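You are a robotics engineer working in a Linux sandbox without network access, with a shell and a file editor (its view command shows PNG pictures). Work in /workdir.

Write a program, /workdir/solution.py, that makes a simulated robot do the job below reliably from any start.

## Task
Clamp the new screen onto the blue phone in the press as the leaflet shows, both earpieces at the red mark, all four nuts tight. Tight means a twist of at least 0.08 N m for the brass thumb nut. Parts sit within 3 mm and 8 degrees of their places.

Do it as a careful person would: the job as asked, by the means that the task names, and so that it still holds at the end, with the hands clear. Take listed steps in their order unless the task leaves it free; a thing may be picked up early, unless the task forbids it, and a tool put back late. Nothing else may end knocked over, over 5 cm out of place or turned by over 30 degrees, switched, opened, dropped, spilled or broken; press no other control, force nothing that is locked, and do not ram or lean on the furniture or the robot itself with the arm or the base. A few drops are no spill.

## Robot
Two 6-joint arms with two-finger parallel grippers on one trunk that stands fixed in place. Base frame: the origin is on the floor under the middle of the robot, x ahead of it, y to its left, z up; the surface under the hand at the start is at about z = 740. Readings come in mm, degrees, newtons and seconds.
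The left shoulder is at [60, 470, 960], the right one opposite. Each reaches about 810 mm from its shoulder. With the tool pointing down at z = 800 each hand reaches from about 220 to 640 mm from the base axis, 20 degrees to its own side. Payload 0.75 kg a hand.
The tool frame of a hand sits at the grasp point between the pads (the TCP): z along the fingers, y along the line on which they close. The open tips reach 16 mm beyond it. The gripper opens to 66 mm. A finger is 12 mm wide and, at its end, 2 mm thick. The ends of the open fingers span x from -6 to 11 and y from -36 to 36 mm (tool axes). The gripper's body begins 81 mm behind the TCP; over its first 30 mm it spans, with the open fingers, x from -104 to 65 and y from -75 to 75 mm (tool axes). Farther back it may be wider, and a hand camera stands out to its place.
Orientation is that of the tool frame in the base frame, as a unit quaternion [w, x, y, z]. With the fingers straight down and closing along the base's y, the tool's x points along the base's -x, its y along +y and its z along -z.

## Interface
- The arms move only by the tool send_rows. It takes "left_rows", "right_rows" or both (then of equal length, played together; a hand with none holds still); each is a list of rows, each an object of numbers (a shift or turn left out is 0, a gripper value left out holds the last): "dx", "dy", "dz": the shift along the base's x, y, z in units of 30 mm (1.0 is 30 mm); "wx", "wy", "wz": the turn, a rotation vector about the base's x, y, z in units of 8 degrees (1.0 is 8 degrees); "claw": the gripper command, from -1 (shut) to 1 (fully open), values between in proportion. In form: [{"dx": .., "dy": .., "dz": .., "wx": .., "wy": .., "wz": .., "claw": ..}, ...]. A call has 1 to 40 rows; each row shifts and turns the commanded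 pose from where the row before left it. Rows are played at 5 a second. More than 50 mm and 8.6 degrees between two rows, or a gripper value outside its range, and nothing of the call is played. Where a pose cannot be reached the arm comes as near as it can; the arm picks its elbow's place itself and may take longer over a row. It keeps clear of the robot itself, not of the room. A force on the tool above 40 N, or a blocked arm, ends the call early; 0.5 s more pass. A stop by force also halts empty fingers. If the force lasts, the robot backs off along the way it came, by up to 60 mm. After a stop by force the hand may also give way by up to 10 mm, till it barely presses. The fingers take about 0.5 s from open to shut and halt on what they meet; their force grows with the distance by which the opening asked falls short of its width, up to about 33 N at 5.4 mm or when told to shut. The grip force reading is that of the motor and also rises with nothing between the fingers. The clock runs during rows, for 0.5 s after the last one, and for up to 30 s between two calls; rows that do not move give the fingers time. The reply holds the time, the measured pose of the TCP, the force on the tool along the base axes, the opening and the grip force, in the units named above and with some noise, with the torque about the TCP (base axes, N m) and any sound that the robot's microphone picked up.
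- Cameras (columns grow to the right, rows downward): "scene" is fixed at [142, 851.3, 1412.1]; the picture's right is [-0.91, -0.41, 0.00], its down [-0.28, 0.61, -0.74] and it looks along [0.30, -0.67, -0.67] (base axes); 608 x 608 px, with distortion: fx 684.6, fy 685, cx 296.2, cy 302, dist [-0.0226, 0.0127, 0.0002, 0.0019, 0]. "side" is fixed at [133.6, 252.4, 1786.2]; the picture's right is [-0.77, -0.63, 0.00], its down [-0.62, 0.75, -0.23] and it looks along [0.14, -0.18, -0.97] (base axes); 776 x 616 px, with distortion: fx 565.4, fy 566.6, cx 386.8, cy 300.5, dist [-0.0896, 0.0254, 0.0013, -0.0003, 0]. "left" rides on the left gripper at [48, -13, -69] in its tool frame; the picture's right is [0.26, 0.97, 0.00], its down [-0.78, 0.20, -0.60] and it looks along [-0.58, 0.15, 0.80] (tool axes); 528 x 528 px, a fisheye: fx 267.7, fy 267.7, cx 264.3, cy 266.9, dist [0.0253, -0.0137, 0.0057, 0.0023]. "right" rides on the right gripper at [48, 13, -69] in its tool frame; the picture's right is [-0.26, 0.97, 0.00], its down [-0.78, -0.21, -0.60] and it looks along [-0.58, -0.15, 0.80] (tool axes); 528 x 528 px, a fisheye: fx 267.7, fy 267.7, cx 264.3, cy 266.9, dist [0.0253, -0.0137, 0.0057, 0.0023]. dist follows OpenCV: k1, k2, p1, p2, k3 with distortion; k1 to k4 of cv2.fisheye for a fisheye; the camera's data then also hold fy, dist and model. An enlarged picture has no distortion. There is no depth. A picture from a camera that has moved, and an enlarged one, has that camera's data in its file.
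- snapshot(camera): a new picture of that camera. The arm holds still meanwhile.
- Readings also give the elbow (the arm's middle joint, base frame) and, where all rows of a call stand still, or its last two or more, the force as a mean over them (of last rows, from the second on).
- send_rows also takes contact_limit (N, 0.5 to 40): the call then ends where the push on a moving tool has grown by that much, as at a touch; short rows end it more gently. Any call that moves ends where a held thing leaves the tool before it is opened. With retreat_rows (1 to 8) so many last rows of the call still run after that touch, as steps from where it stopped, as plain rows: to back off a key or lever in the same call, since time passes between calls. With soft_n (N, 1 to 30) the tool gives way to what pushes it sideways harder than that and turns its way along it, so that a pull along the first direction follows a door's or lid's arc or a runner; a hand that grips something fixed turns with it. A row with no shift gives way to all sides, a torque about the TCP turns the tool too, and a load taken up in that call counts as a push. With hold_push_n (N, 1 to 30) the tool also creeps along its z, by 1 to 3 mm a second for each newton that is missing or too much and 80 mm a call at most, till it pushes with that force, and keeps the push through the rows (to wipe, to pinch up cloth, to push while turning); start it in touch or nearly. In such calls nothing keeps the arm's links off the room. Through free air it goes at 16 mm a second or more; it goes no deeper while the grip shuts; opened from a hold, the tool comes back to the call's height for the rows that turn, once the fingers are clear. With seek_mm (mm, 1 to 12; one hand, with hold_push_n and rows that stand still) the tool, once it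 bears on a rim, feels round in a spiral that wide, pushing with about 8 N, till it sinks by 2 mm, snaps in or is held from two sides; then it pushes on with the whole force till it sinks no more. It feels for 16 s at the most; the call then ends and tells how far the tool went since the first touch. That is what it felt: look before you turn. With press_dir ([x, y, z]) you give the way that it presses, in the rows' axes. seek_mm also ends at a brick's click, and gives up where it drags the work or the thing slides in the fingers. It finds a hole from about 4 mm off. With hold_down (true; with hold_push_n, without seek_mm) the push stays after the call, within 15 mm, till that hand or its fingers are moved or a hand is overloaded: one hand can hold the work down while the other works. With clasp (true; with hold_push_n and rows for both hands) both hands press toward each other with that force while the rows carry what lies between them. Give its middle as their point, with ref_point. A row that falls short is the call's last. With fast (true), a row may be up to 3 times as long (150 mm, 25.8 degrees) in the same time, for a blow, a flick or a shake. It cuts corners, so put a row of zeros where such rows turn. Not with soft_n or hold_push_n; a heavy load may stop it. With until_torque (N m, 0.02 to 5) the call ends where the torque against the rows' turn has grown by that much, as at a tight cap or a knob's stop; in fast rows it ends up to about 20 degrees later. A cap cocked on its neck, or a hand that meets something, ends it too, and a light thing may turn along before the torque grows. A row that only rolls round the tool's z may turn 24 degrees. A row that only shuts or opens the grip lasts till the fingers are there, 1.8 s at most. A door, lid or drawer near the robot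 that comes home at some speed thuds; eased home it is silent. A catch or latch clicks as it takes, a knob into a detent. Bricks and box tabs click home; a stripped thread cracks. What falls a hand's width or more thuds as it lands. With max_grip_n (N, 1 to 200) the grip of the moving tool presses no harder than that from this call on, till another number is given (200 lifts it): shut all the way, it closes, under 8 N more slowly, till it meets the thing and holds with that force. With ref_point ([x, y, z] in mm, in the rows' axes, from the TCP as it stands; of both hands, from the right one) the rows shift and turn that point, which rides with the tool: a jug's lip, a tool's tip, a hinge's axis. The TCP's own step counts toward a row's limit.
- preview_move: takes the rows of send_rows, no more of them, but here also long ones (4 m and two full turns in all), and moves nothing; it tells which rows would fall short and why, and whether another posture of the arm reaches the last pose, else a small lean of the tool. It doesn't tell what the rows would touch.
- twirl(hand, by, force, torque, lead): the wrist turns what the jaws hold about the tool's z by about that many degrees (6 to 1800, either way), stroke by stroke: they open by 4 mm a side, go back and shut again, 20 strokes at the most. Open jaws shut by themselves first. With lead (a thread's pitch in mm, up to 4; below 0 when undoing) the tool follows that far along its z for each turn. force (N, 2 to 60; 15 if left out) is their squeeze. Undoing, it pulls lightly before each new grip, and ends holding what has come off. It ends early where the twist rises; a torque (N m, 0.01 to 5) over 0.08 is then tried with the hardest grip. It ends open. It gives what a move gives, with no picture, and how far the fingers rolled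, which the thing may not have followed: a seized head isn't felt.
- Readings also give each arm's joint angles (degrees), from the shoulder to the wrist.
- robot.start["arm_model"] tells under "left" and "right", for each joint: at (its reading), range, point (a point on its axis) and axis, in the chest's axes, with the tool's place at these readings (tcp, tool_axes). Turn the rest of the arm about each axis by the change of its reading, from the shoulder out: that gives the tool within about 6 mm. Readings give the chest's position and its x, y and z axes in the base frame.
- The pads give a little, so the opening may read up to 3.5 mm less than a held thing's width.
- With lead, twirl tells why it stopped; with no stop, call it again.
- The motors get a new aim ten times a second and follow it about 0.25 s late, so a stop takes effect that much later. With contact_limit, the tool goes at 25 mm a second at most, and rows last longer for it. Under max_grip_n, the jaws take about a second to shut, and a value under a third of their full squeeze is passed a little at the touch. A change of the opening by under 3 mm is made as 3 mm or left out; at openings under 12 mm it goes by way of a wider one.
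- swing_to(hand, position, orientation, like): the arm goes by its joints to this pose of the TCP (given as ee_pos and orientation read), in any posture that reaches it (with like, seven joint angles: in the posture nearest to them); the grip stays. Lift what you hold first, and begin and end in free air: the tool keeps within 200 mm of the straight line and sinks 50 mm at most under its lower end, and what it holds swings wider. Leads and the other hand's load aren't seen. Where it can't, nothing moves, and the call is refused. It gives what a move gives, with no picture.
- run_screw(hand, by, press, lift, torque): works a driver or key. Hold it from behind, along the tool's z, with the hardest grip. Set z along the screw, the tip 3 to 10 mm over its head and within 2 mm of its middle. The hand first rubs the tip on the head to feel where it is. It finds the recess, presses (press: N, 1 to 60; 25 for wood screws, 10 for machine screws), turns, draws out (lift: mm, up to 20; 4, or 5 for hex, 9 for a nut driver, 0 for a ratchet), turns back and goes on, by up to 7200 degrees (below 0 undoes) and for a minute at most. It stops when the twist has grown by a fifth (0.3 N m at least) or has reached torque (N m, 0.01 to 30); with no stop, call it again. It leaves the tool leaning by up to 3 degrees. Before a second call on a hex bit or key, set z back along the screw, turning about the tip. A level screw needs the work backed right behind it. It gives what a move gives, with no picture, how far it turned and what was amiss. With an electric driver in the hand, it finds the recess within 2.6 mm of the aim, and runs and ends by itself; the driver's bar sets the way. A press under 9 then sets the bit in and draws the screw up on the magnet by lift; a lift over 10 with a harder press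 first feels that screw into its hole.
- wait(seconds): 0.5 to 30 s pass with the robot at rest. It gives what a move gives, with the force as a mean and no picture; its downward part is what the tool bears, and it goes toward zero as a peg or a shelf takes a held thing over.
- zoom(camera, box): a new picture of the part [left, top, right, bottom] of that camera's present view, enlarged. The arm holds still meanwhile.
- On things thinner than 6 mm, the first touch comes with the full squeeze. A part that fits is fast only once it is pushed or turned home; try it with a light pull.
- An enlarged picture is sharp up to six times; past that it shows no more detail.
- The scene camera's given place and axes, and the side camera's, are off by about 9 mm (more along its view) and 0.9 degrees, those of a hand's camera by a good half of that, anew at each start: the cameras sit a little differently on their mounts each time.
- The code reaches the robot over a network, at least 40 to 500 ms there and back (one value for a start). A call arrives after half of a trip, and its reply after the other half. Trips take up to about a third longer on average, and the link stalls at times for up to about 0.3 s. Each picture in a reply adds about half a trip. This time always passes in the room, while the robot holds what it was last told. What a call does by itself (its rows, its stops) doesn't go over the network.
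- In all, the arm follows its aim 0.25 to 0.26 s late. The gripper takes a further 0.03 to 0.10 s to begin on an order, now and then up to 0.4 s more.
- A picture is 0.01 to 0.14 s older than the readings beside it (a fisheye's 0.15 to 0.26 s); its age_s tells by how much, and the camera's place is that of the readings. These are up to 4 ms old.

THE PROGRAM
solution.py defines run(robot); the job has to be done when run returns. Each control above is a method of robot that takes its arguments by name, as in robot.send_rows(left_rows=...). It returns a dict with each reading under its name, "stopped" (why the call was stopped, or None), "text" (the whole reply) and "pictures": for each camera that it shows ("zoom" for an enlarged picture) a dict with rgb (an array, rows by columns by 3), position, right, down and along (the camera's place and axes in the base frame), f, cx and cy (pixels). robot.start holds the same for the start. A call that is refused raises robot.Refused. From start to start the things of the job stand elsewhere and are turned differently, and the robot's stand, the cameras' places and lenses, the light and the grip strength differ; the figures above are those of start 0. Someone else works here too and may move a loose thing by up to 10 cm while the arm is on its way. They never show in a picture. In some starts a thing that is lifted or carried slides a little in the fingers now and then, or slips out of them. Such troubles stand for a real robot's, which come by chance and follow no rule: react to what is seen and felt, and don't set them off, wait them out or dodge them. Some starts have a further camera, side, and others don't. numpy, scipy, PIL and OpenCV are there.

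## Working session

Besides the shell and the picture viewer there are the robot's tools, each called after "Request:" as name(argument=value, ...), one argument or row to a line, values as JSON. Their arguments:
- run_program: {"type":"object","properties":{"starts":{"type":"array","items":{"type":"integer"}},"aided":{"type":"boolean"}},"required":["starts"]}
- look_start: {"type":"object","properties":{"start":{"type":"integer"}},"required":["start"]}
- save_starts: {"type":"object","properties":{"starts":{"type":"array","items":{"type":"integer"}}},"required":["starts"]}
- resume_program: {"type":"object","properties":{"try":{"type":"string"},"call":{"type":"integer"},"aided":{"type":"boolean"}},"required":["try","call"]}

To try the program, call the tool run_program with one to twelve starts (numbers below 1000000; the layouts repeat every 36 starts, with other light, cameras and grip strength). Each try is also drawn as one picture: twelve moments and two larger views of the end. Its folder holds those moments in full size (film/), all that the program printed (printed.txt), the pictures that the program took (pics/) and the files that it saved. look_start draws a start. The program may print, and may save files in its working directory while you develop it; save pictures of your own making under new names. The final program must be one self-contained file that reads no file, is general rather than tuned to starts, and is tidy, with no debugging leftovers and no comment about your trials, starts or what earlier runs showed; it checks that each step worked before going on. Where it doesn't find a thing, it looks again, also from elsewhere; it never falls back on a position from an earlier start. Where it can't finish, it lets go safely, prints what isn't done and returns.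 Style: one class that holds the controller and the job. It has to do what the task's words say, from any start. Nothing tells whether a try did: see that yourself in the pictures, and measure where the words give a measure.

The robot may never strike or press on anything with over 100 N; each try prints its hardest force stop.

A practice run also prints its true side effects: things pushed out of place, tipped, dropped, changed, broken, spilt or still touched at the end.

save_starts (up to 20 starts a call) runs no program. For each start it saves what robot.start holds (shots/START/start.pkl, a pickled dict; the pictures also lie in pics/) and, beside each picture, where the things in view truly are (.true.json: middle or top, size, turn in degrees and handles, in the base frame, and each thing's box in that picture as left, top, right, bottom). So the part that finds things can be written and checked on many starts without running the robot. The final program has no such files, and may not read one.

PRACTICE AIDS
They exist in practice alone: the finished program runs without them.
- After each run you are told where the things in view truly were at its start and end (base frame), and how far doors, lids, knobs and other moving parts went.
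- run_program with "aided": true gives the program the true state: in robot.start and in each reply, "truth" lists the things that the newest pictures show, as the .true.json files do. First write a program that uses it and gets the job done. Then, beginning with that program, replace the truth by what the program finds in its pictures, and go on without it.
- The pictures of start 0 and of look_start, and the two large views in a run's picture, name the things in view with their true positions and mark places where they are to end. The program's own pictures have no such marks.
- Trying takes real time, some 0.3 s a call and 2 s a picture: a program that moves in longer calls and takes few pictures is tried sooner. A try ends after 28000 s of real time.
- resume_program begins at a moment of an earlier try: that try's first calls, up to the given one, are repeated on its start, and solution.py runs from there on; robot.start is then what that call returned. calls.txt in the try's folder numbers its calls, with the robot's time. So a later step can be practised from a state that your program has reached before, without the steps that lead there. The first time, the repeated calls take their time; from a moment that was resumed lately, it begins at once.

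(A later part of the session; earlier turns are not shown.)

View /tmp/a.png

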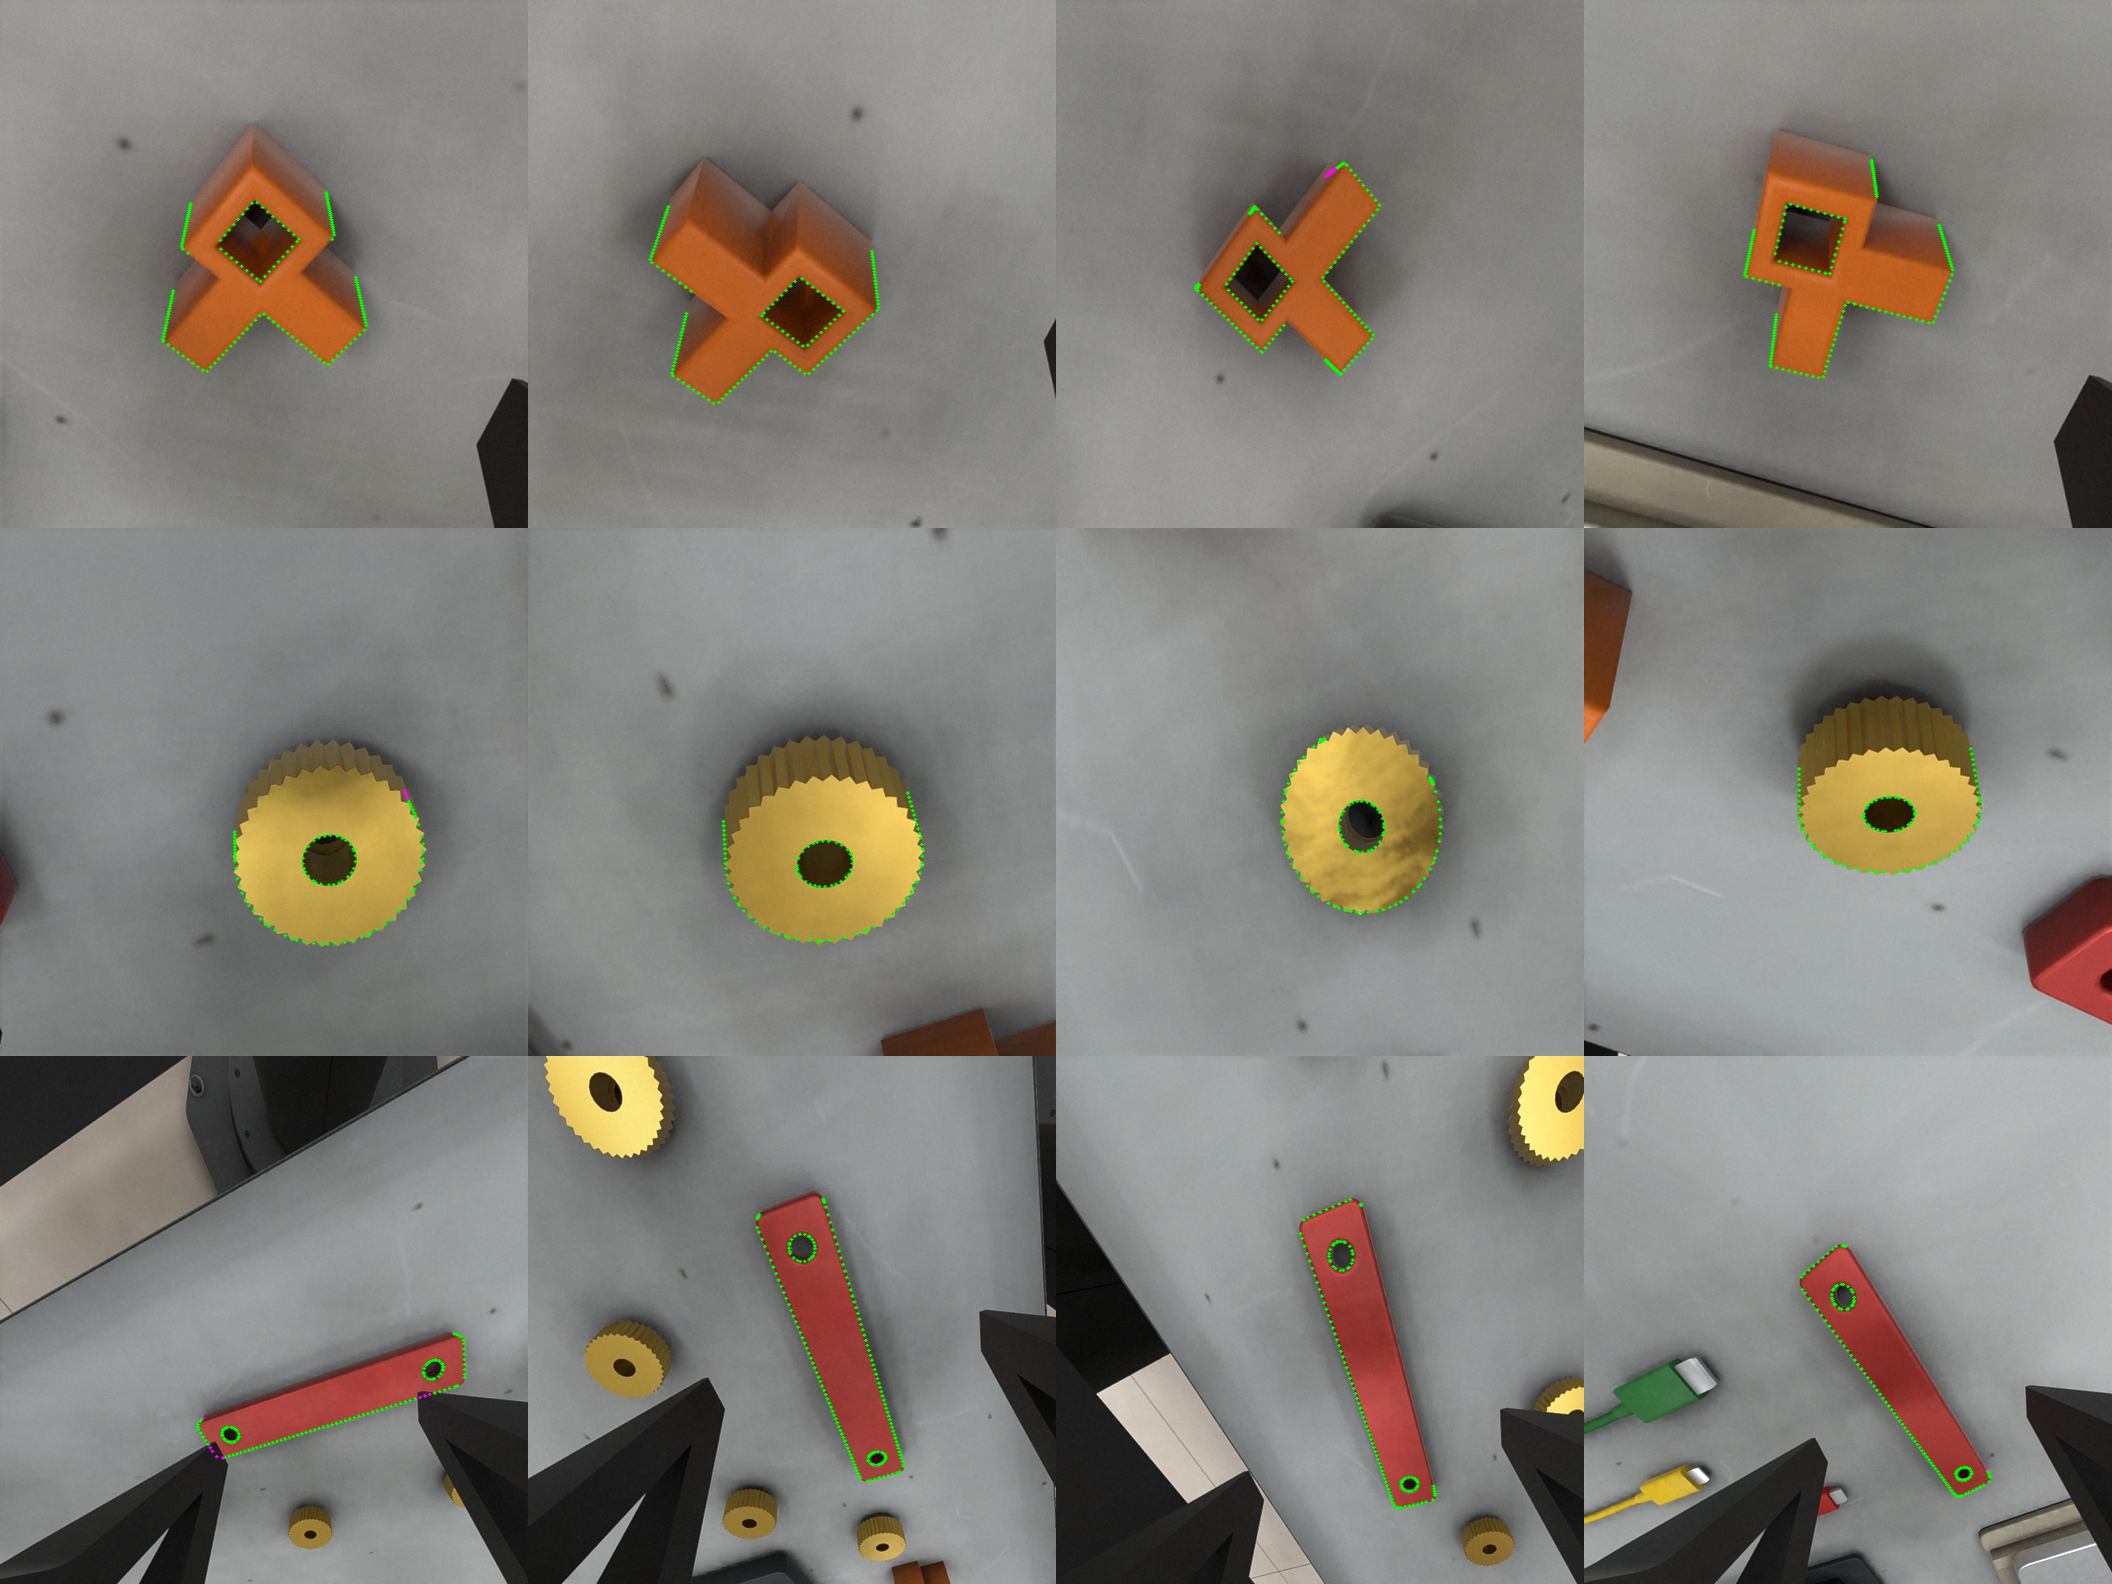

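```bash
cd /workdir; ls; ls dev runs; cat dev/lib0.py; cat dev/core.py
```

```text
dev
pics
runs
shots
solution.py
start0
dev:
__pycache__
core.py
geo.py
lib0.py
sheet.py
viz.py

runs:
002_start0
003_start0
004_start0
005_start10
005_start12
006_start10
import numpy as np, cv2, time, pickle
from scipy.spatial.transform import Rotation as Rot
def Rx(a): return Rot.from_euler('x',a,degrees=True).as_matrix()
def Ry(a): return Rot.from_euler('y',a,degrees=True).as_matrix()
def Rz(a): return Rot.from_euler('z',a,degrees=True).as_matrix()
def T(R=np.eye(3),p=(0,0,0)):
    M=np.eye(4);M[:3,:3]=R;M[:3,3]=p;return M
DOWN=np.diag([-1.,1,-1])
def down(p,yaw=0,lean=0,roll=0): return T(Rz(yaw)@Ry(-lean)@Rx(roll)@DOWN,p)
def pose(r,h):
    q=r[h+'_orientation'];return T(Rot.from_quat([q[1],q[2],q[3],q[0]]).as_matrix(),r[h+'_ee_pos'])
class X:
    def __init__(s,robot):
        s.robot=robot;s.r=robot.start;s.cmd={h:pose(s.r,h) for h in('left','right')};s.log=[];s.claw={'left':1,'right':1}
    def rows(s,h,M,v=20,w=6,claw=None):
        c=s.cmd[h];d=M[:3,3]-c[:3,3];rv=Rot.from_matrix(M[:3,:3]@c[:3,:3].T).as_rotvec(degrees=True)
        n=int(max(1,np.ceil(np.linalg.norm(d)/v),np.ceil(np.linalg.norm(rv)/w)))
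        row=dict(zip(('dx','dy','dz','wx','wy','wz'),map(float,np.r_[d/30/n,rv/8/n])))
        if claw is not None: row['claw']=claw
        return [dict(row) for _ in range(n)]
    def go(s,h,M,v=20,w=6,claw=None,still=0,**k):
        rows=s.rows(h,M,v,w,claw)+[{}]*still
        for i in range(0,len(rows),40):
            s.r=s.robot.send_rows(**{h+'_rows':rows[i:i+40]},**k)
            if s.r['stopped']:
                print('STOP',s.r['stopped']);s.cmd[h]=pose(s.r,h);return s.r
        s.cmd[h]=M.copy();return s.r
    def grip(s,h,c,n=4,**k):
        s.r=s.robot.send_rows(**{h+'_rows':[{'claw':c}]*n},**k);return s.r
    def show(s,h,tag=''):
        r=s.r;print(tag,r['time_s'],r[h+'_ee_pos'],r[h+'_orientation'],'F',r[h+'_force'],'M',r[h+'_moment'],'w',r[h+'_width'],r[h+'_finger_force'],r[h+'_joint angles'],r['stopped'])
    def snap(s,h,tag,box=None):
        p=s.robot.snapshot(camera=h)['pictures'][h] if box is None else s.robot.zoom(camera=h,box=list(map(int,box)))['pictures']['zoom']
        s.log.append(dict(tag=tag,h=h,pic=p,r={k:v for k,v in s.r.items() if k!='pictures'},cmd={k:v.copy() for k,v in s.cmd.items()}));return p
    def save(s): pickle.dump(s.log,open('log.pkl','wb'))
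def project(p,P):
    Q=(np.atleast_2d(P)-p['position'])@np.array([p['right'],p['down'],p['along']]).T
    if p.get('model')=='fisheye':
        r=np.hypot(Q[:,0],Q[:,1]);t=np.arctan2(r,Q[:,2]);k=p['dist'];t2=t*t
        d=t*(1+t2*(k[0]+t2*(k[1]+t2*(k[2]+t2*k[3]))))/np.maximum(r,1e-9);x=Q[:,0]*d;y=Q[:,1]*d
    else:
        x=Q[:,0]/Q[:,2];y=Q[:,1]/Q[:,2]
        if 'dist' in p:
            k=p['dist'];r2=x*x+y*y;g=1+r2*(k[0]+r2*(k[1]+r2*k[4]))
            x,y=x*g+2*k[2]*x*y+k[3]*(r2+2*x*x),y*g+k[2]*(r2+2*y*y)+2*k[3]*x*y
    return np.c_[p['cx']+p['f']*x,p['cy']+p.get('fy',p['f'])*y]
def boxat(p,P,half):
    u=project(p,P)[0];u=np.clip(u,half,528-half);return [u[0]-half,u[1]-half,u[0]+half,u[1]+half]

SIDE={'left':-1,'right':1}
SH={'left':np.array([60,470,960.]),'right':np.array([60,-470,960.])}
LO=np.array([-175,-104,2,-175,-105,-175.]);HI=np.array([175,70,178,175,126,175.])
def _rz(a):
    c,s=np.cos(np.radians(a)),np.sin(np.radians(a));return np.array([[c,-s,0],[s,c,0],[0,0,1]])
def _ry(a):
    c,s=np.cos(np.radians(a)),np.sin(np.radians(a));return np.array([[c,0,s],[0,1,0],[-s,0,c]])
L1=np.array([59.55,0,300]);L2=300.;L3=199.8
def chain(h,q):
    s=SIDE[h];R0=_rz(s*q[0]);R1=R0@_ry(q[1]);e=SH[h]+R1@L1;R2=R1@_ry(q[2]);w=e+R2[:,2]*L2
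    R3=R2@_rz(s*q[3]);R4=R3@_ry(q[4]);R5=R4@_rz(s*q[5]);p=w+R5[:,2]*L3
    ax=np.array([s*R0[:,2],R0[:,1],R0[:,1],s*R2[:,2],R3[:,1],s*R4[:,2]]);pt=np.array([SH[h],SH[h],e,w,w,w])
    return T(R5,p),ax,pt
def fk(h,q): return chain(h,q)[0]
def jac(h,q):
    M,ax,pt=chain(h,q);return np.vstack([np.cross(ax,M[:3,3]-pt).T,ax.T])
def ik(h,M,near=0):
    s=SIDE[h];w=M[:3,3]-M[:3,2]*L3-SH[h];psi=np.degrees(np.arctan2(w[1],w[0]));r=np.hypot(w[0],w[1]);d=np.hypot(r,w[2]);a=np.linalg.norm(L1)
    if d>a+L2-0.5: return None
    off=np.degrees(np.arctan2(L1[0],L1[2]))
    q1=np.degrees(np.arctan2(r,w[2])-np.arccos((a*a+d*d-L2*L2)/(2*a*d)))-off
    q2=180-np.degrees(np.arccos((a*a+L2*L2-d*d)/(2*a*L2)))+off
    R=(_rz(psi)@_ry(q1+q2)).T@M[:3,:3]
    q4=np.degrees(np.arccos(np.clip(R[2,2],-1,1)));q3=np.degrees(np.arctan2(R[1,2],R[0,2]));q5=np.degrees(np.arctan2(R[2,1],-R[2,0]))
    return np.array([s*psi,q1,q2,s*q3,q4,s*q5])
def qread(r,h): return np.array(r[h+'_joint angles'])[[0,1,3,4,5,6]]
class Y(X):
    def __init__(s,robot):
        super().__init__(robot);s.q={h:ik(h,s.cmd[h]) for h in SH};s.mv=[]
    def goq(s,h,q,v=25,w=7,still=2,n=None,**k):
        assert (q>LO).all() and (q<HI).all(),q
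        q0=s.q[h];m=n or 1
        while True:
            Ms=[fk(h,q0+(q-q0)*i/m) for i in range(m+1)]
            D=np.array([np.r_[b[:3,3]-a[:3,3],Rot.from_matrix(b[:3,:3]@a[:3,:3].T).as_rotvec(degrees=True)] for a,b in zip(Ms,Ms[1:])])
            if np.linalg.norm(D[:,:3],axis=1).max()<=v and np.linalg.norm(D[:,3:],axis=1).max()<=w: break
            m+=1
        rows=[dict(zip(('dx','dy','dz','wx','wy','wz'),map(float,d/[30,30,30,8,8,8]))) for d in D]+[{}]*still
        for i in range(0,len(rows),40):
            s.r=s.robot.send_rows(**{h+'_rows':rows[i:i+40]},**k)
            if s.r['stopped']:
                print('STOP',s.r['stopped']);s.cmd[h]=pose(s.r,h);s.q[h]=ik(h,s.cmd[h]);return s.r
        s.q[h]=q.copy();s.cmd[h]=fk(h,q)
        s.mv.append(dict(h=h,q0=q0,q=q.copy(),r={k:v for k,v in s.r.items() if k!='pictures'}))
        return s.r
    def to(s,h,M,**k): return s.goq(h,ik(h,M),**k)
    def line(s,h,M,**k):
        r=s.go(h,M,**k);s.q[h]=ik(h,s.cmd[h]);return r
    def save(s): pickle.dump(s.log,open('log.pkl','wb'));pickle.dump(s.mv,open('mv.pkl','wb'))
from types import SimpleNamespace as Record
import cv2
import numpy as np
from scipy.spatial import ConvexHull
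from scipy.spatial.transform import Rotation

# ---------------------------------------------------------------- rigid motions
def turn(x=0.0, y=0.0, z=0.0):
    """Pose that turns about the origin by a rotation vector in degrees."""
    pose = np.eye(4)
    pose[:3, :3] = cv2.Rodrigues(np.radians([x, y, z]))[0]
    return pose

def shift(x=0.0, y=0.0, z=0.0):
    pose = np.eye(4)
    pose[:3, 3] = x, y, z
    return pose

def inv(pose):
    back = np.eye(4)
    back[:3, :3] = pose[:3, :3].T
    back[:3, 3] = -pose[:3, :3].T @ pose[:3, 3]
    return back

def carry(pose, points):
    return np.asarray(points, float) @ pose[:3, :3].T + pose[:3, 3]

def twist(pose):
    return np.r_[pose[:3, 3], Rotation.from_matrix(pose[:3, :3]).as_rotvec(degrees=True)]

def untwist(v):
    return shift(*v[:3]) @ turn(*v[3:])

def unit(v):
    return v / np.maximum(np.linalg.norm(v, axis=-1, keepdims=True), 1e-9)

# ---------------------------------------------------------------- shapes
BRIGHT = np.array([1, 1, 1]) / 3
WARM = np.array([1.0, 0, -1])
RED = np.array([1.0, -1, 0])

def rect(hx, hy, r=0.0, at=(0, 0), n=4):
    if not r:
        return np.array([(hx, hy), (-hx, hy), (-hx, -hy), (hx, -hy)], float) + at
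    a = np.radians(np.linspace(0, 90, n + 1))
    return np.vstack([c + r * np.c_[np.cos(a + k * np.pi / 2), np.sin(a + k * np.pi / 2)]
                      for k, c in enumerate(rect(hx - r, hy - r))]) + at

def disc(r, at=(0, 0), n=20):
    a = np.arange(n) * 2 * np.pi / n
    return r * np.c_[np.cos(a), np.sin(a)] + at

def layers(*rings):
    return np.vstack([np.c_[ring, np.full(len(ring), z)] for ring, z in rings])

def solid(points, tint=None, weight=1.0, opaque=True, floor=-1e9, step=2.0):
    hull = ConvexHull(points)
    edges = [(*np.delete(tri, k), f, g) for f, tri in enumerate(hull.simplices)
             for k, g in enumerate(hull.neighbors[f]) if f < g]
    return Record(points=np.asarray(points, float), faces=hull.equations, edges=np.array(edges),
                  planes=np.unique(hull.equations.round(6), axis=0), middle=np.mean(points, 0),
                  tint=tint, weight=weight, opaque=opaque, floor=floor, step=step)

def mark(ring, z, tint, weight=1.0, step=2.0):
    return solid(layers((ring, z), (ring, z + 0.02)), tint, weight, False, step=step)

def silhouette(body, eye):
    front = body.faces[:, :3] @ eye + body.faces[:, 3] > 0
    edges = body.edges[front[body.edges[:, 2]] != front[body.edges[:, 3]]]
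    a, b = body.points[edges[:, 0]], body.points[edges[:, 1]]
    length = np.linalg.norm(b - a, axis=1)
    ends = np.cumsum(length)
    if not len(ends):
        return np.zeros((0, 3)), np.zeros((0, 3)), np.zeros((0, 3))
    s = np.arange(body.step / 2, ends[-1], body.step)
    k = np.searchsorted(ends, s)
    along = unit(b - a)[k]
    points = b[k] - along * (ends[k] - s)[:, None]
    out = unit(np.cross(along, points - eye))
    out *= np.sign(((points - body.middle) * out).sum(1))[:, None]
    keep = points[:, 2] > body.floor
    return points[keep], along[keep], out[keep]

def pierced(body, eye, points, reach=1.0):
    """Which sight lines from eye to points meet the body."""
    start = body.planes[:, :3] @ eye + body.planes[:, 3]
    rate = (points - eye) @ body.planes[:, :3].T
    t = -start / np.where(np.abs(rate) < 1e-9, 1e-9, rate)
    enter = np.where(rate < 0, t, 0).max(1)
    leave = np.where(rate >= 0, t, reach).min(1)
    return enter < np.minimum(leave, reach)

# ---------------------------------------------------------------- pictures
def project(pic, points):
    x, y, z = np.moveaxis(points, -1, 0)
    k = pic.get('dist')
    if pic.get('model') == 'fisheye':
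        r = np.hypot(x, y)
        t = np.arctan2(r, z)
        gain = t * np.polyval(np.r_[k[::-1], 1], t * t) / np.maximum(r, 1e-9)
        x, y = x * gain, y * gain
    else:
        z = np.maximum(z, 1e-3)
        x, y = x / z, y / z
        if k is not None:
            r2 = np.minimum(x * x + y * y, 2.0)
            gain = np.polyval([k[4], k[1], k[0], 1], r2)
            x, y = (x * gain + 2 * k[2] * x * y + k[3] * (r2 + 2 * x * x),
                    y * gain + k[2] * (r2 + 2 * y * y) + 2 * k[3] * x * y)
    return np.stack([pic['cx'] + pic['f'] * x, pic['cy'] + pic.get('fy', pic['f']) * y], -1) - 0.5

def in_picture(pic, px, margin=4):
    rows, cols = pic['rgb'].shape[:2]
    ok = ((px > margin) & (px < [cols - 1 - margin, rows - 1 - margin])).all(-1)
    if pic.get('model') == 'fisheye':
        ok &= np.hypot(px[..., 0] - pic['cx'], px[..., 1] - pic['cy']) < 1.1 * pic['f'] - margin
    return ok

def sample(image, px):
    px = np.clip(px, -9, 9999).astype(np.float32)
    return cv2.remap(image, px[..., 0], px[..., 1], cv2.INTER_LINEAR, borderMode=cv2.BORDER_REPLICATE)

def given_pose(pic):
    pose = shift(*pic['position'])
    pose[:3, :3] = Rotation.from_matrix(np.array([pic['right'], pic['down'], pic['along']]).T).as_matrix()
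    return pose

def prepare(pic, white):
    pic['image'] = cv2.GaussianBlur(pic['rgb'].astype(np.float32), (0, 0), 0.7) / np.float32(white)
    return pic

def outline(shape, pose, others=(), clear=1.0):
    """Visible outline samples of a shape at pose in the camera frame."""
    eye = inv(pose)[:3, 3]
    parts = [(k, body, *silhouette(body, eye)) for k, body in enumerate(shape) if body.tint is not None]
    owner = np.concatenate([np.full(len(p[2]), p[0]) for p in parts])
    points, along, out = (np.vstack([p[i] for p in parts]) for i in (2, 3, 4))
    hidden = np.zeros(len(points), bool)
    for k, body in enumerate(shape):
        if body.opaque:
            same = np.array([b.tint is body.tint for b in shape])[owner]
            hit = pierced(body, eye, points + 0.05 * out, 0.998)
            if same.any() and body.tint is not None:
                hit |= same & (pierced(body, eye, points + clear * out, 9.0) | pierced(body, eye, points + 0.05 * out, 9.0))
            hidden |= hit & (owner != k)
    for other, where in others:
        to_other = inv(where) @ pose
        for body in other:
            if body.opaque:
                for side in (-1.5, 1.5):
                    hidden |= pierced(body, carry(to_other, eye), carry(to_other, points + side * out))
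    keep = ~hidden
    owner = owner[keep]
    tints = np.array([np.zeros(3) if b.tint is None else b.tint for b in shape])
    return Record(points=points[keep], along=along[keep], out=out[keep], owner=owner, tint=tints[owner],
                  weight=np.array([b.weight for b in shape])[owner])

def find_edges(pic, rim, pose, span):
    """Nearest fitting edge for each outline sample, within span mm."""
    def pixels(points):
        return project(pic, carry(pose, points))
    px = pixels(rim.points)
    slope = np.stack([pixels(rim.points + 0.01 * e) - px for e in np.eye(3)], -1) / 0.01
    tangent = unit(np.einsum('nij,nj->ni', slope, rim.along))
    normal = tangent[:, ::-1] * [1, -1]
    lever = np.einsum('ni,nij->nj', normal, slope)
    scale = (lever * rim.out).sum(1)
    normal, lever, scale = normal * np.sign(scale)[:, None], lever * np.sign(scale)[:, None], np.abs(scale)
    reach = np.clip(span * scale, 2.0, 45.0)
    s = np.arange(-np.ceil(reach.max()) - 2, np.ceil(reach.max()) + 2.1, 0.5)
    line = px[:, None] + normal[:, None] * s[:, None]
    profile = sum(np.einsum('nsc,nc->ns', sample(pic['image'], line + d * tangent[:, None]), rim.tint)
                  for d in (-1, 0, 1)) / 3
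    fall = np.zeros_like(profile)
    fall[:, 2:-2] = profile[:, :-4] - profile[:, 4:]
    peak = (fall >= np.roll(fall, 1, 1)) & (fall > np.roll(fall, -1, 1)) & in_picture(pic, line)
    merit = fall * peak * np.maximum(0, 1 - 0.7 * (s / reach[:, None]) ** 2) * (np.abs(s) <= reach[:, None])
    k = np.clip(merit.argmax(1), 3, len(s) - 4)
    n = np.arange(len(k))
    a, b, c = fall[n, k - 1], fall[n, k], fall[n, k + 1]
    miss = s[k] + 0.25 * np.clip((a - c) / np.minimum(a - 2 * b + c, -1e-6), -1, 1)
    seen = in_picture(pic, px)
    strength = np.clip((merit[n, k] - 0.02) / 0.08, 0, 1) * seen
    rows = np.c_[lever, np.radians(np.cross(rim.points, lever))]
    return Record(miss=miss, rows=rows, scale=scale, strength=strength, seen=seen, px=px, normal=normal)

def fit(pics, shape, guess, spread, others=(), spans=(4, 3, 2, 1.2, 0.8, 0.6)):
    """Pose of a shape in the camera frame; spread is the prior's deviation along the shape's axes."""
    prior = np.diag(1 / np.square(spread, dtype=float)) if np.ndim(spread) == 1 else spread
    pose = guess
    for span in spans:
        rim = outline(shape, pose, others)
        if len(rim.points) < 4:
            return None
        found = [find_edges(pic, rim, pose, span) for pic in pics]
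        miss, rows, scale, strength, seen = (np.concatenate([getattr(f, k) for f in found])
                                             for k in ('miss', 'rows', 'scale', 'strength', 'seen'))
        noise = np.hypot(0.5, 0.25 * scale)
        base = strength * np.tile(rim.weight, len(pics)) / noise ** 2
        away = twist(inv(guess) @ pose)
        step = np.zeros(6)
        for width in (1.0, 0.7, 0.5, 0.35, 0.35):
            w = base / (1 + ((miss - rows @ step) / np.maximum(width * span * scale, 0.5)) ** 2) ** 2
            info = (rows.T * w) @ rows + prior
            step = np.linalg.solve(info, (rows.T * w) @ miss - prior @ away)
        pose = pose @ untwist(step)
    rest = miss - rows @ step
    agree = strength * (np.abs(rest) < np.maximum(0.9, 0.5 * scale))
    return Record(pose=pose, info=info, hits=agree.sum(), share=agree.sum() / max(seen.sum(), 1),
                  rim=rim, found=found, rest=rest, w=w, rows=rows, scale=scale)
```

```bash
cd /workdir; cat dev/viz.py dev/geo.py dev/sheet.py; cat /tmp/p2.py /tmp/p3.py; cat solution.py
```

```text
from core import *
def draw(pic,shape,pose,others=(),k=2,res=None,idx=0,im=None):
    if im is None: im=cv2.resize(pic['rgb'][:,:,::-1],None,fx=k,fy=k,interpolation=cv2.INTER_CUBIC)
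    rim=outline(shape,pose,others)
    if not len(rim.points): return im
    f=find_edges(pic,rim,pose,0.6)
    for p,m,s,n,sc in zip(f.px,f.miss,f.strength,f.normal,f.scale):
        q=(p+0.5)*k-0.5
        if not(0<=q[0]<im.shape[1] and 0<=q[1]<im.shape[0]):continue
        cv2.circle(im,(int(q[0]*16),int(q[1]*16)),18,(0,255,0) if s>0.3 and abs(m)<max(0.9,0.5*sc) else (255,0,255),-1,cv2.LINE_AA,4)
    return im
def sheet(ims,out,cols=4,size=None):
    ims=[cv2.resize(i,(size,size),interpolation=cv2.INTER_AREA) if size else i for i in ims]
    while len(ims)%cols: ims.append(np.zeros_like(ims[0]))
    cv2.imwrite(out,np.vstack([np.hstack(ims[i:i+cols]) for i in range(0,len(ims),cols)]))
def label(im,t):
    cv2.putText(im,t,(5,22),0,0.7,(0,255,255),2);return im
def whiteof(pic):
    a=pic['rgb'][20:200,100:430].reshape(-1,3).astype(float);m=a.mean(1);c=np.ptp(a,axis=1)/(m+1)
    ok=(m>np.percentile(m,60)*0.8)&(c<0.22)&(m<235)
    return np.median(a[ok],0)
from viz import *
import pickle
from scipy.spatial import cKDTree
np.set_printoptions(precision=2,suppress=True,linewidth=220)
def refine(make,g,views,free,spread=(5,5,5,3,3,3),iters=3,others=lambda v:(),prior=None):
    """views: dict(pics=[...],pose=..)"""
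    g=np.array(g,float)
    for it in range(iters):
        sh=make(g);H=np.zeros((len(free),)*2);b=np.zeros(len(free));shs=[];tot=[]
        for k in free:
            g2=g.copy();g2[k]+=0.05;shs.append(make(g2))
        for v in views:
            r=fit(v['pics'],sh,v['pose'],v.get('spread',spread),others(v),spans=(1.5,1,0.8,0.6))
            if r is None: continue
            v['pose']=r.pose;v['r']=r;eye=inv(r.pose)[:3,3];D=np.zeros((len(r.rim.points),len(free)))
            for j,s2 in enumerate(shs):
                for o in np.unique(r.rim.owner):
                    body=s2[o];st,fl=body.step,body.floor;body.step=0.25;body.floor=-1e9;P,A,O=silhouette(body,eye);body.step=st;body.floor=fl;m=r.rim.owner==o
                    d=np.linalg.norm(r.rim.points[m][:,None]-P[None],axis=2)+2*(1-r.rim.out[m]@O.T);i=d.argmin(1)
                    D[m,j]=np.clip(((P[i]-r.rim.points[m])*r.rim.out[m]).sum(1)/0.05,-2,2)
            D=np.tile(D,(len(v['pics']),1))*r.scale[:,None];A=r.rows;w=r.w
            C=(D.T*w)@A;Hi=np.linalg.inv(r.info);H+=(D.T*w)@D-C@Hi@C.T;b+=(D.T*w)@r.rest-C@Hi@((A.T*w)@r.rest)*1
            tot.append(np.sqrt((w*(r.rest/r.scale)**2).sum()/w.sum()))
        d=np.linalg.solve(H+np.eye(len(free))*1,b);g[free]+=d
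        print(g,'rms %.3f'%np.mean(tot))
    print('sd',np.sqrt(np.diag(np.linalg.inv(H+np.eye(len(free))))))
    return g
def load(run,pre):
    L=pickle.load(open(f'/workdir/runs/{run}/log.pkl','rb'));V={}
    for e in L:
        if e['tag'].startswith(pre):
            key=e['tag'].split('z')[0] if not e['tag'].startswith('bezel') else e['tag'][:7]
            if key not in V: V[key]=dict(pics=[],white=whiteof(e['pic']),e=e,tag=key)
            V[key]['pics'].append(prepare(e['pic'],V[key]['white']))
    return list(V.values())
import sys,pickle,cv2,numpy as np
def sheet(ims,out,cols=4,size=None):
    ims=[cv2.resize(i,(size,size),interpolation=cv2.INTER_AREA) if size else i for i in ims]
    while len(ims)%cols: ims.append(np.zeros_like(ims[0]))
    cv2.imwrite(out,np.vstack([np.hstack(ims[i:i+cols]) for i in range(0,len(ims),cols)]))
if __name__=='__main__':
    L=pickle.load(open(sys.argv[1],'rb'));tags=sys.argv[4:]
    ims=[]
    for t in tags:
        for e in L:
            if e['tag']==t:
                im=e['pic']['rgb'][:,:,::-1].copy();cv2.putText(im,t,(5,20),0,0.7,(0,255,255),2);ims.append(im)
    sheet(ims,sys.argv[2],int(sys.argv[3]))
import sys; sys.path.insert(0,'/workdir/dev');sys.path.insert(0,'/tmp')
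from geo import *
S=[(-1,-1),(-1,1),(1,-1),(1,1)]
def press(g):
    px,py,pz,sx,sy,sz,r0,r1,rw,hw,pw,pr,cr,ch=g
    sh=[solid(layers((rect(87,hw-1,cr-1),0),(rect(88,hw,cr),-1),(rect(88,hw,cr),-12)),-BRIGHT,floor=-2,step=3),mark(rect((r1-r0)/2,rw,2,((r0+r1)/2,0)),0.2,RED,step=2)]
    for a,b in S:
        sh.append(solid(layers((rect(pw-1,pw-1,0,(a*px,b*py)),pz),(rect(pw,pw,0,(a*px,b*py)),pz-1)),BRIGHT*1,0.5,step=1))
        sh.append(solid(layers((disc(pr-ch,(a*sx,b*sy)),sz),(disc(pr,(a*sx,b*sy)),sz-ch),(disc(pr,(a*sx,b*sy)),0)),BRIGHT*1,0.5,floor=32,step=1))
    return sh
g=np.array([70.6,37.7,13.6,30.2,44.3,51,72.5,85,12.2,68,4,3,6,1])
V=load('006_start10','press');W=shift(419,52,752)@turn(z=2)
for v in V:
    G=inv(given_pose(v['pics'][0]))@W;v['pose']=fit(v['pics'][:1],press(g),G,[15,15,15,5,5,5],spans=(15,12,9,6,4,3,2,1.2,0.8,0.6)).pose
    v['fish']=v['pics'][0];v['pics']=v['pics'][1:]
g=refine(press,g,V,list(range(14)),iters=4)
for v in V:
    r=fit([v['fish']],press(g),v['pose'],[5,5,5,3,3,3]);print(twist(inv(v['pose'])@r.pose),twist(r.pose@inv(v['pose'])))
sheet([draw(p,press(g),v['pose'],k=1) for v in V[:3] for p in v['pics'][1:5]],'/tmp/a.png')
import sys; sys.path.insert(0,'/workdir/dev')
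from geo import *
def box(x0,x1,y0,y1): return rect((x1-x0)/2,(y1-y0)/2,0,((x0+x1)/2,(y0+y1)/2))
def stop(g):
    hub,hole,a0,a1,al,H=g
    pr=lambda r:solid(layers((r,0),(r,H)),WARM,floor=5,step=1)
    return [pr(rect(hub,hub)),pr(box(0,al,a0,a1)),pr(box(a0,a1,0,al)),mark(rect(hole,hole),H,-WARM,0.5,step=1)]
def bar(g):
    hl,hw,H,cr,hx,hr=g
    return [solid(layers((rect(hl,hw,cr),0),(rect(hl,hw,cr),H)),RED,floor=3)]+[mark(disc(hr,(s*hx,0)),H,-RED,step=1) for s in(-1,1)]
def nut(g):
    R,H,r=g
    return [solid(layers((disc(R,n=36),0),(disc(R,n=36),H)),WARM,floor=4,step=1),mark(disc(r),H,-WARM,step=0.7)]
def init(v,sh,offs):
    t=v['e']['thing'];best=None
    for O in offs:
      for dx in(-8,0,8):
        for dy in(-8,0,8):
          W=shift(t['centre'][0]+dx,t['centre'][1]+dy,t['foot_top_z'][0])@turn(z=t['yaw']-3)@O;G=inv(given_pose(v['pics'][0]))@W
          r=fit(v['pics'][:1],sh,G,[10,10,4,1,1,5],spans=(8,6,4,3,2))
          if r and (best is None or r.hits>best.hits): best=r;bo=O
    v['pose']=fit(v['pics'],sh,best.pose,[5,5,5,3,3,3]).pose;print(v['tag'],twist(bo),best.share,twist(given_pose(v['pics'][0])@v['pose']))
ims=[]
g=np.array([7.5,4.5,0,8,22.5,24]);V=load('006_start10','stop')
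for v in V: init(v,stop(g),[turn(z=a)@shift(-7.5,-7.5) for a in(0,90,180,270)])
g=refine(stop,g,V,[1,2,3,4,0],iters=4);ims+=[draw(v['pics'][1],stop(g),v['pose'],k=1) for v in V[:4]]
g=np.array([11.7,14,3.3]);V=load('006_start10','nut')
for v in V: init(v,nut(g),[np.eye(4)])
g=refine(nut,g,V,[2]);ims+=[draw(v['pics'][1],nut(g),v['pose'],k=1) for v in V[:4]]
g=np.array([56,10,10,2,44,4]);V=load('006_start10','bar')
for v in V: init(v,bar(g),[np.eye(4)])
g=refine(bar,g,V,[1,3,4,5]);ims+=[draw(v['pics'][1],bar(g),v['pose'],k=1) for v in V[:4]]
sheet(ims,'/tmp/a.png')
import sys; sys.path.insert(0,'/workdir/dev')
from lib0 import *
def boxfor(p,P,r):
    c=np.array([[a,b,z] for a in(-1,1) for b in(-1,1) for z in (-.5,.5)])*r+P
    u=project(p,c);lo,hi=u.min(0),u.max(0);m=(lo+hi)/2;half=min(max((hi-lo).max()/2,20),200);m=np.clip(m,half,527-half)
    return [m[0]-half,m[1]-half,m[0]+half,m[1]+half]
def run(robot):
    x=Y(robot)
    tr=robot.start['truth'];tr=tr['things'] if isinstance(tr,dict) else tr
    pickle.dump(tr,open('truth.pkl','wb'))
    x.to('right',down([300,-400,1000]))
    def views(h,name,t,r,vs,extra=()):
        P=np.array(t['centre'])
        for i,(yaw,d,z,lean) in enumerate(vs):
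            p=P+Rz(yaw)@[-d,0,0];p[2]=z;q=ik(h,down(p,yaw,lean))
            if q is None or (q<LO+3).any() or (q>HI-2).any() or q[2]<28: continue
            M=fk(h,x.q[h]);M[2,3]=max(M[2,3],880);x.to(h,M,still=0);M=fk(h,q);M[2,3]=max(M[2,3],880);x.to(h,M,still=0)
            x.goq(h,q,still=3);pic=x.snap(h,f'{name}_{i}');x.log[-1]['thing']=t
            x.snap(h,f'{name}_{i}z',boxfor(pic,P,r));x.log[-1]['thing']=t
            for k,o in enumerate(extra):
                Q=P+Rz(t['yaw']+90)@o;u=project(pic,Q)[0]
                if np.hypot(*(u-264))<230: x.snap(h,f'{name}_{i}z{k}',boxfor(pic,Q,32));x.log[-1]['thing']=t
    get=lambda n:[t for t in tr if n in t['name']]
    h='left'
    views(h,'press',get('screen press')[0],90,[(0,50,850,0),(80,20,860,0),(-80,20,860,0),(140,-10,860,0),(-20,100,830,10)],[(a*55,b*42,0) for a in(-1,1) for b in(-1,1)])
    for k,t in enumerate(get('stop')[:2]): views(h,f'stop{k}',t,30,[(0,0,800,0),(90,20,795,0),(-90,-30,810,0),(130,50,795,0)])
    for n in ('green','blue','bezel'): views(h,n,get(n)[0],62,[(0,0,810,0),(0,-20,850,0),(90,10,800,0),(-80,40,800,0)])
    x.to(h,down([300,400,1000]))
    for c in (1,0.5,0,-0.5,-1):
        x.grip(h,c,6);x.snap(h,'lf%.1f'%c);x.snap(h,'lfz%.1f'%c,[150,120,380,350])
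    h='right'
    for k,t in enumerate(get('nut')[:2]): views(h,f'nut{k}',t,24,[(0,0,790,0),(90,20,795,0),(-90,-30,810,0),(-130,60,790,0)])
    for k,t in enumerate(get('bar')): views(h,f'bar{k}',t,55,[(0,0,790,0),(90,20,795,0),(-90,0,810,0)])
    for n in ('new','yellow','plate'): views(h,n,get(n)[0],62,[(0,0,810,10),(0,-20,850,15),(70,20,800,0),(-80,40,800,0)])
    x.to(h,down([300,-400,1000]))
    for c in (1,0.5,0,-0.5,-1):
        x.grip(h,c,6);x.snap(h,'rf%.1f'%c);x.snap(h,'rfz%.1f'%c,[150,120,380,350])
    x.save()
```

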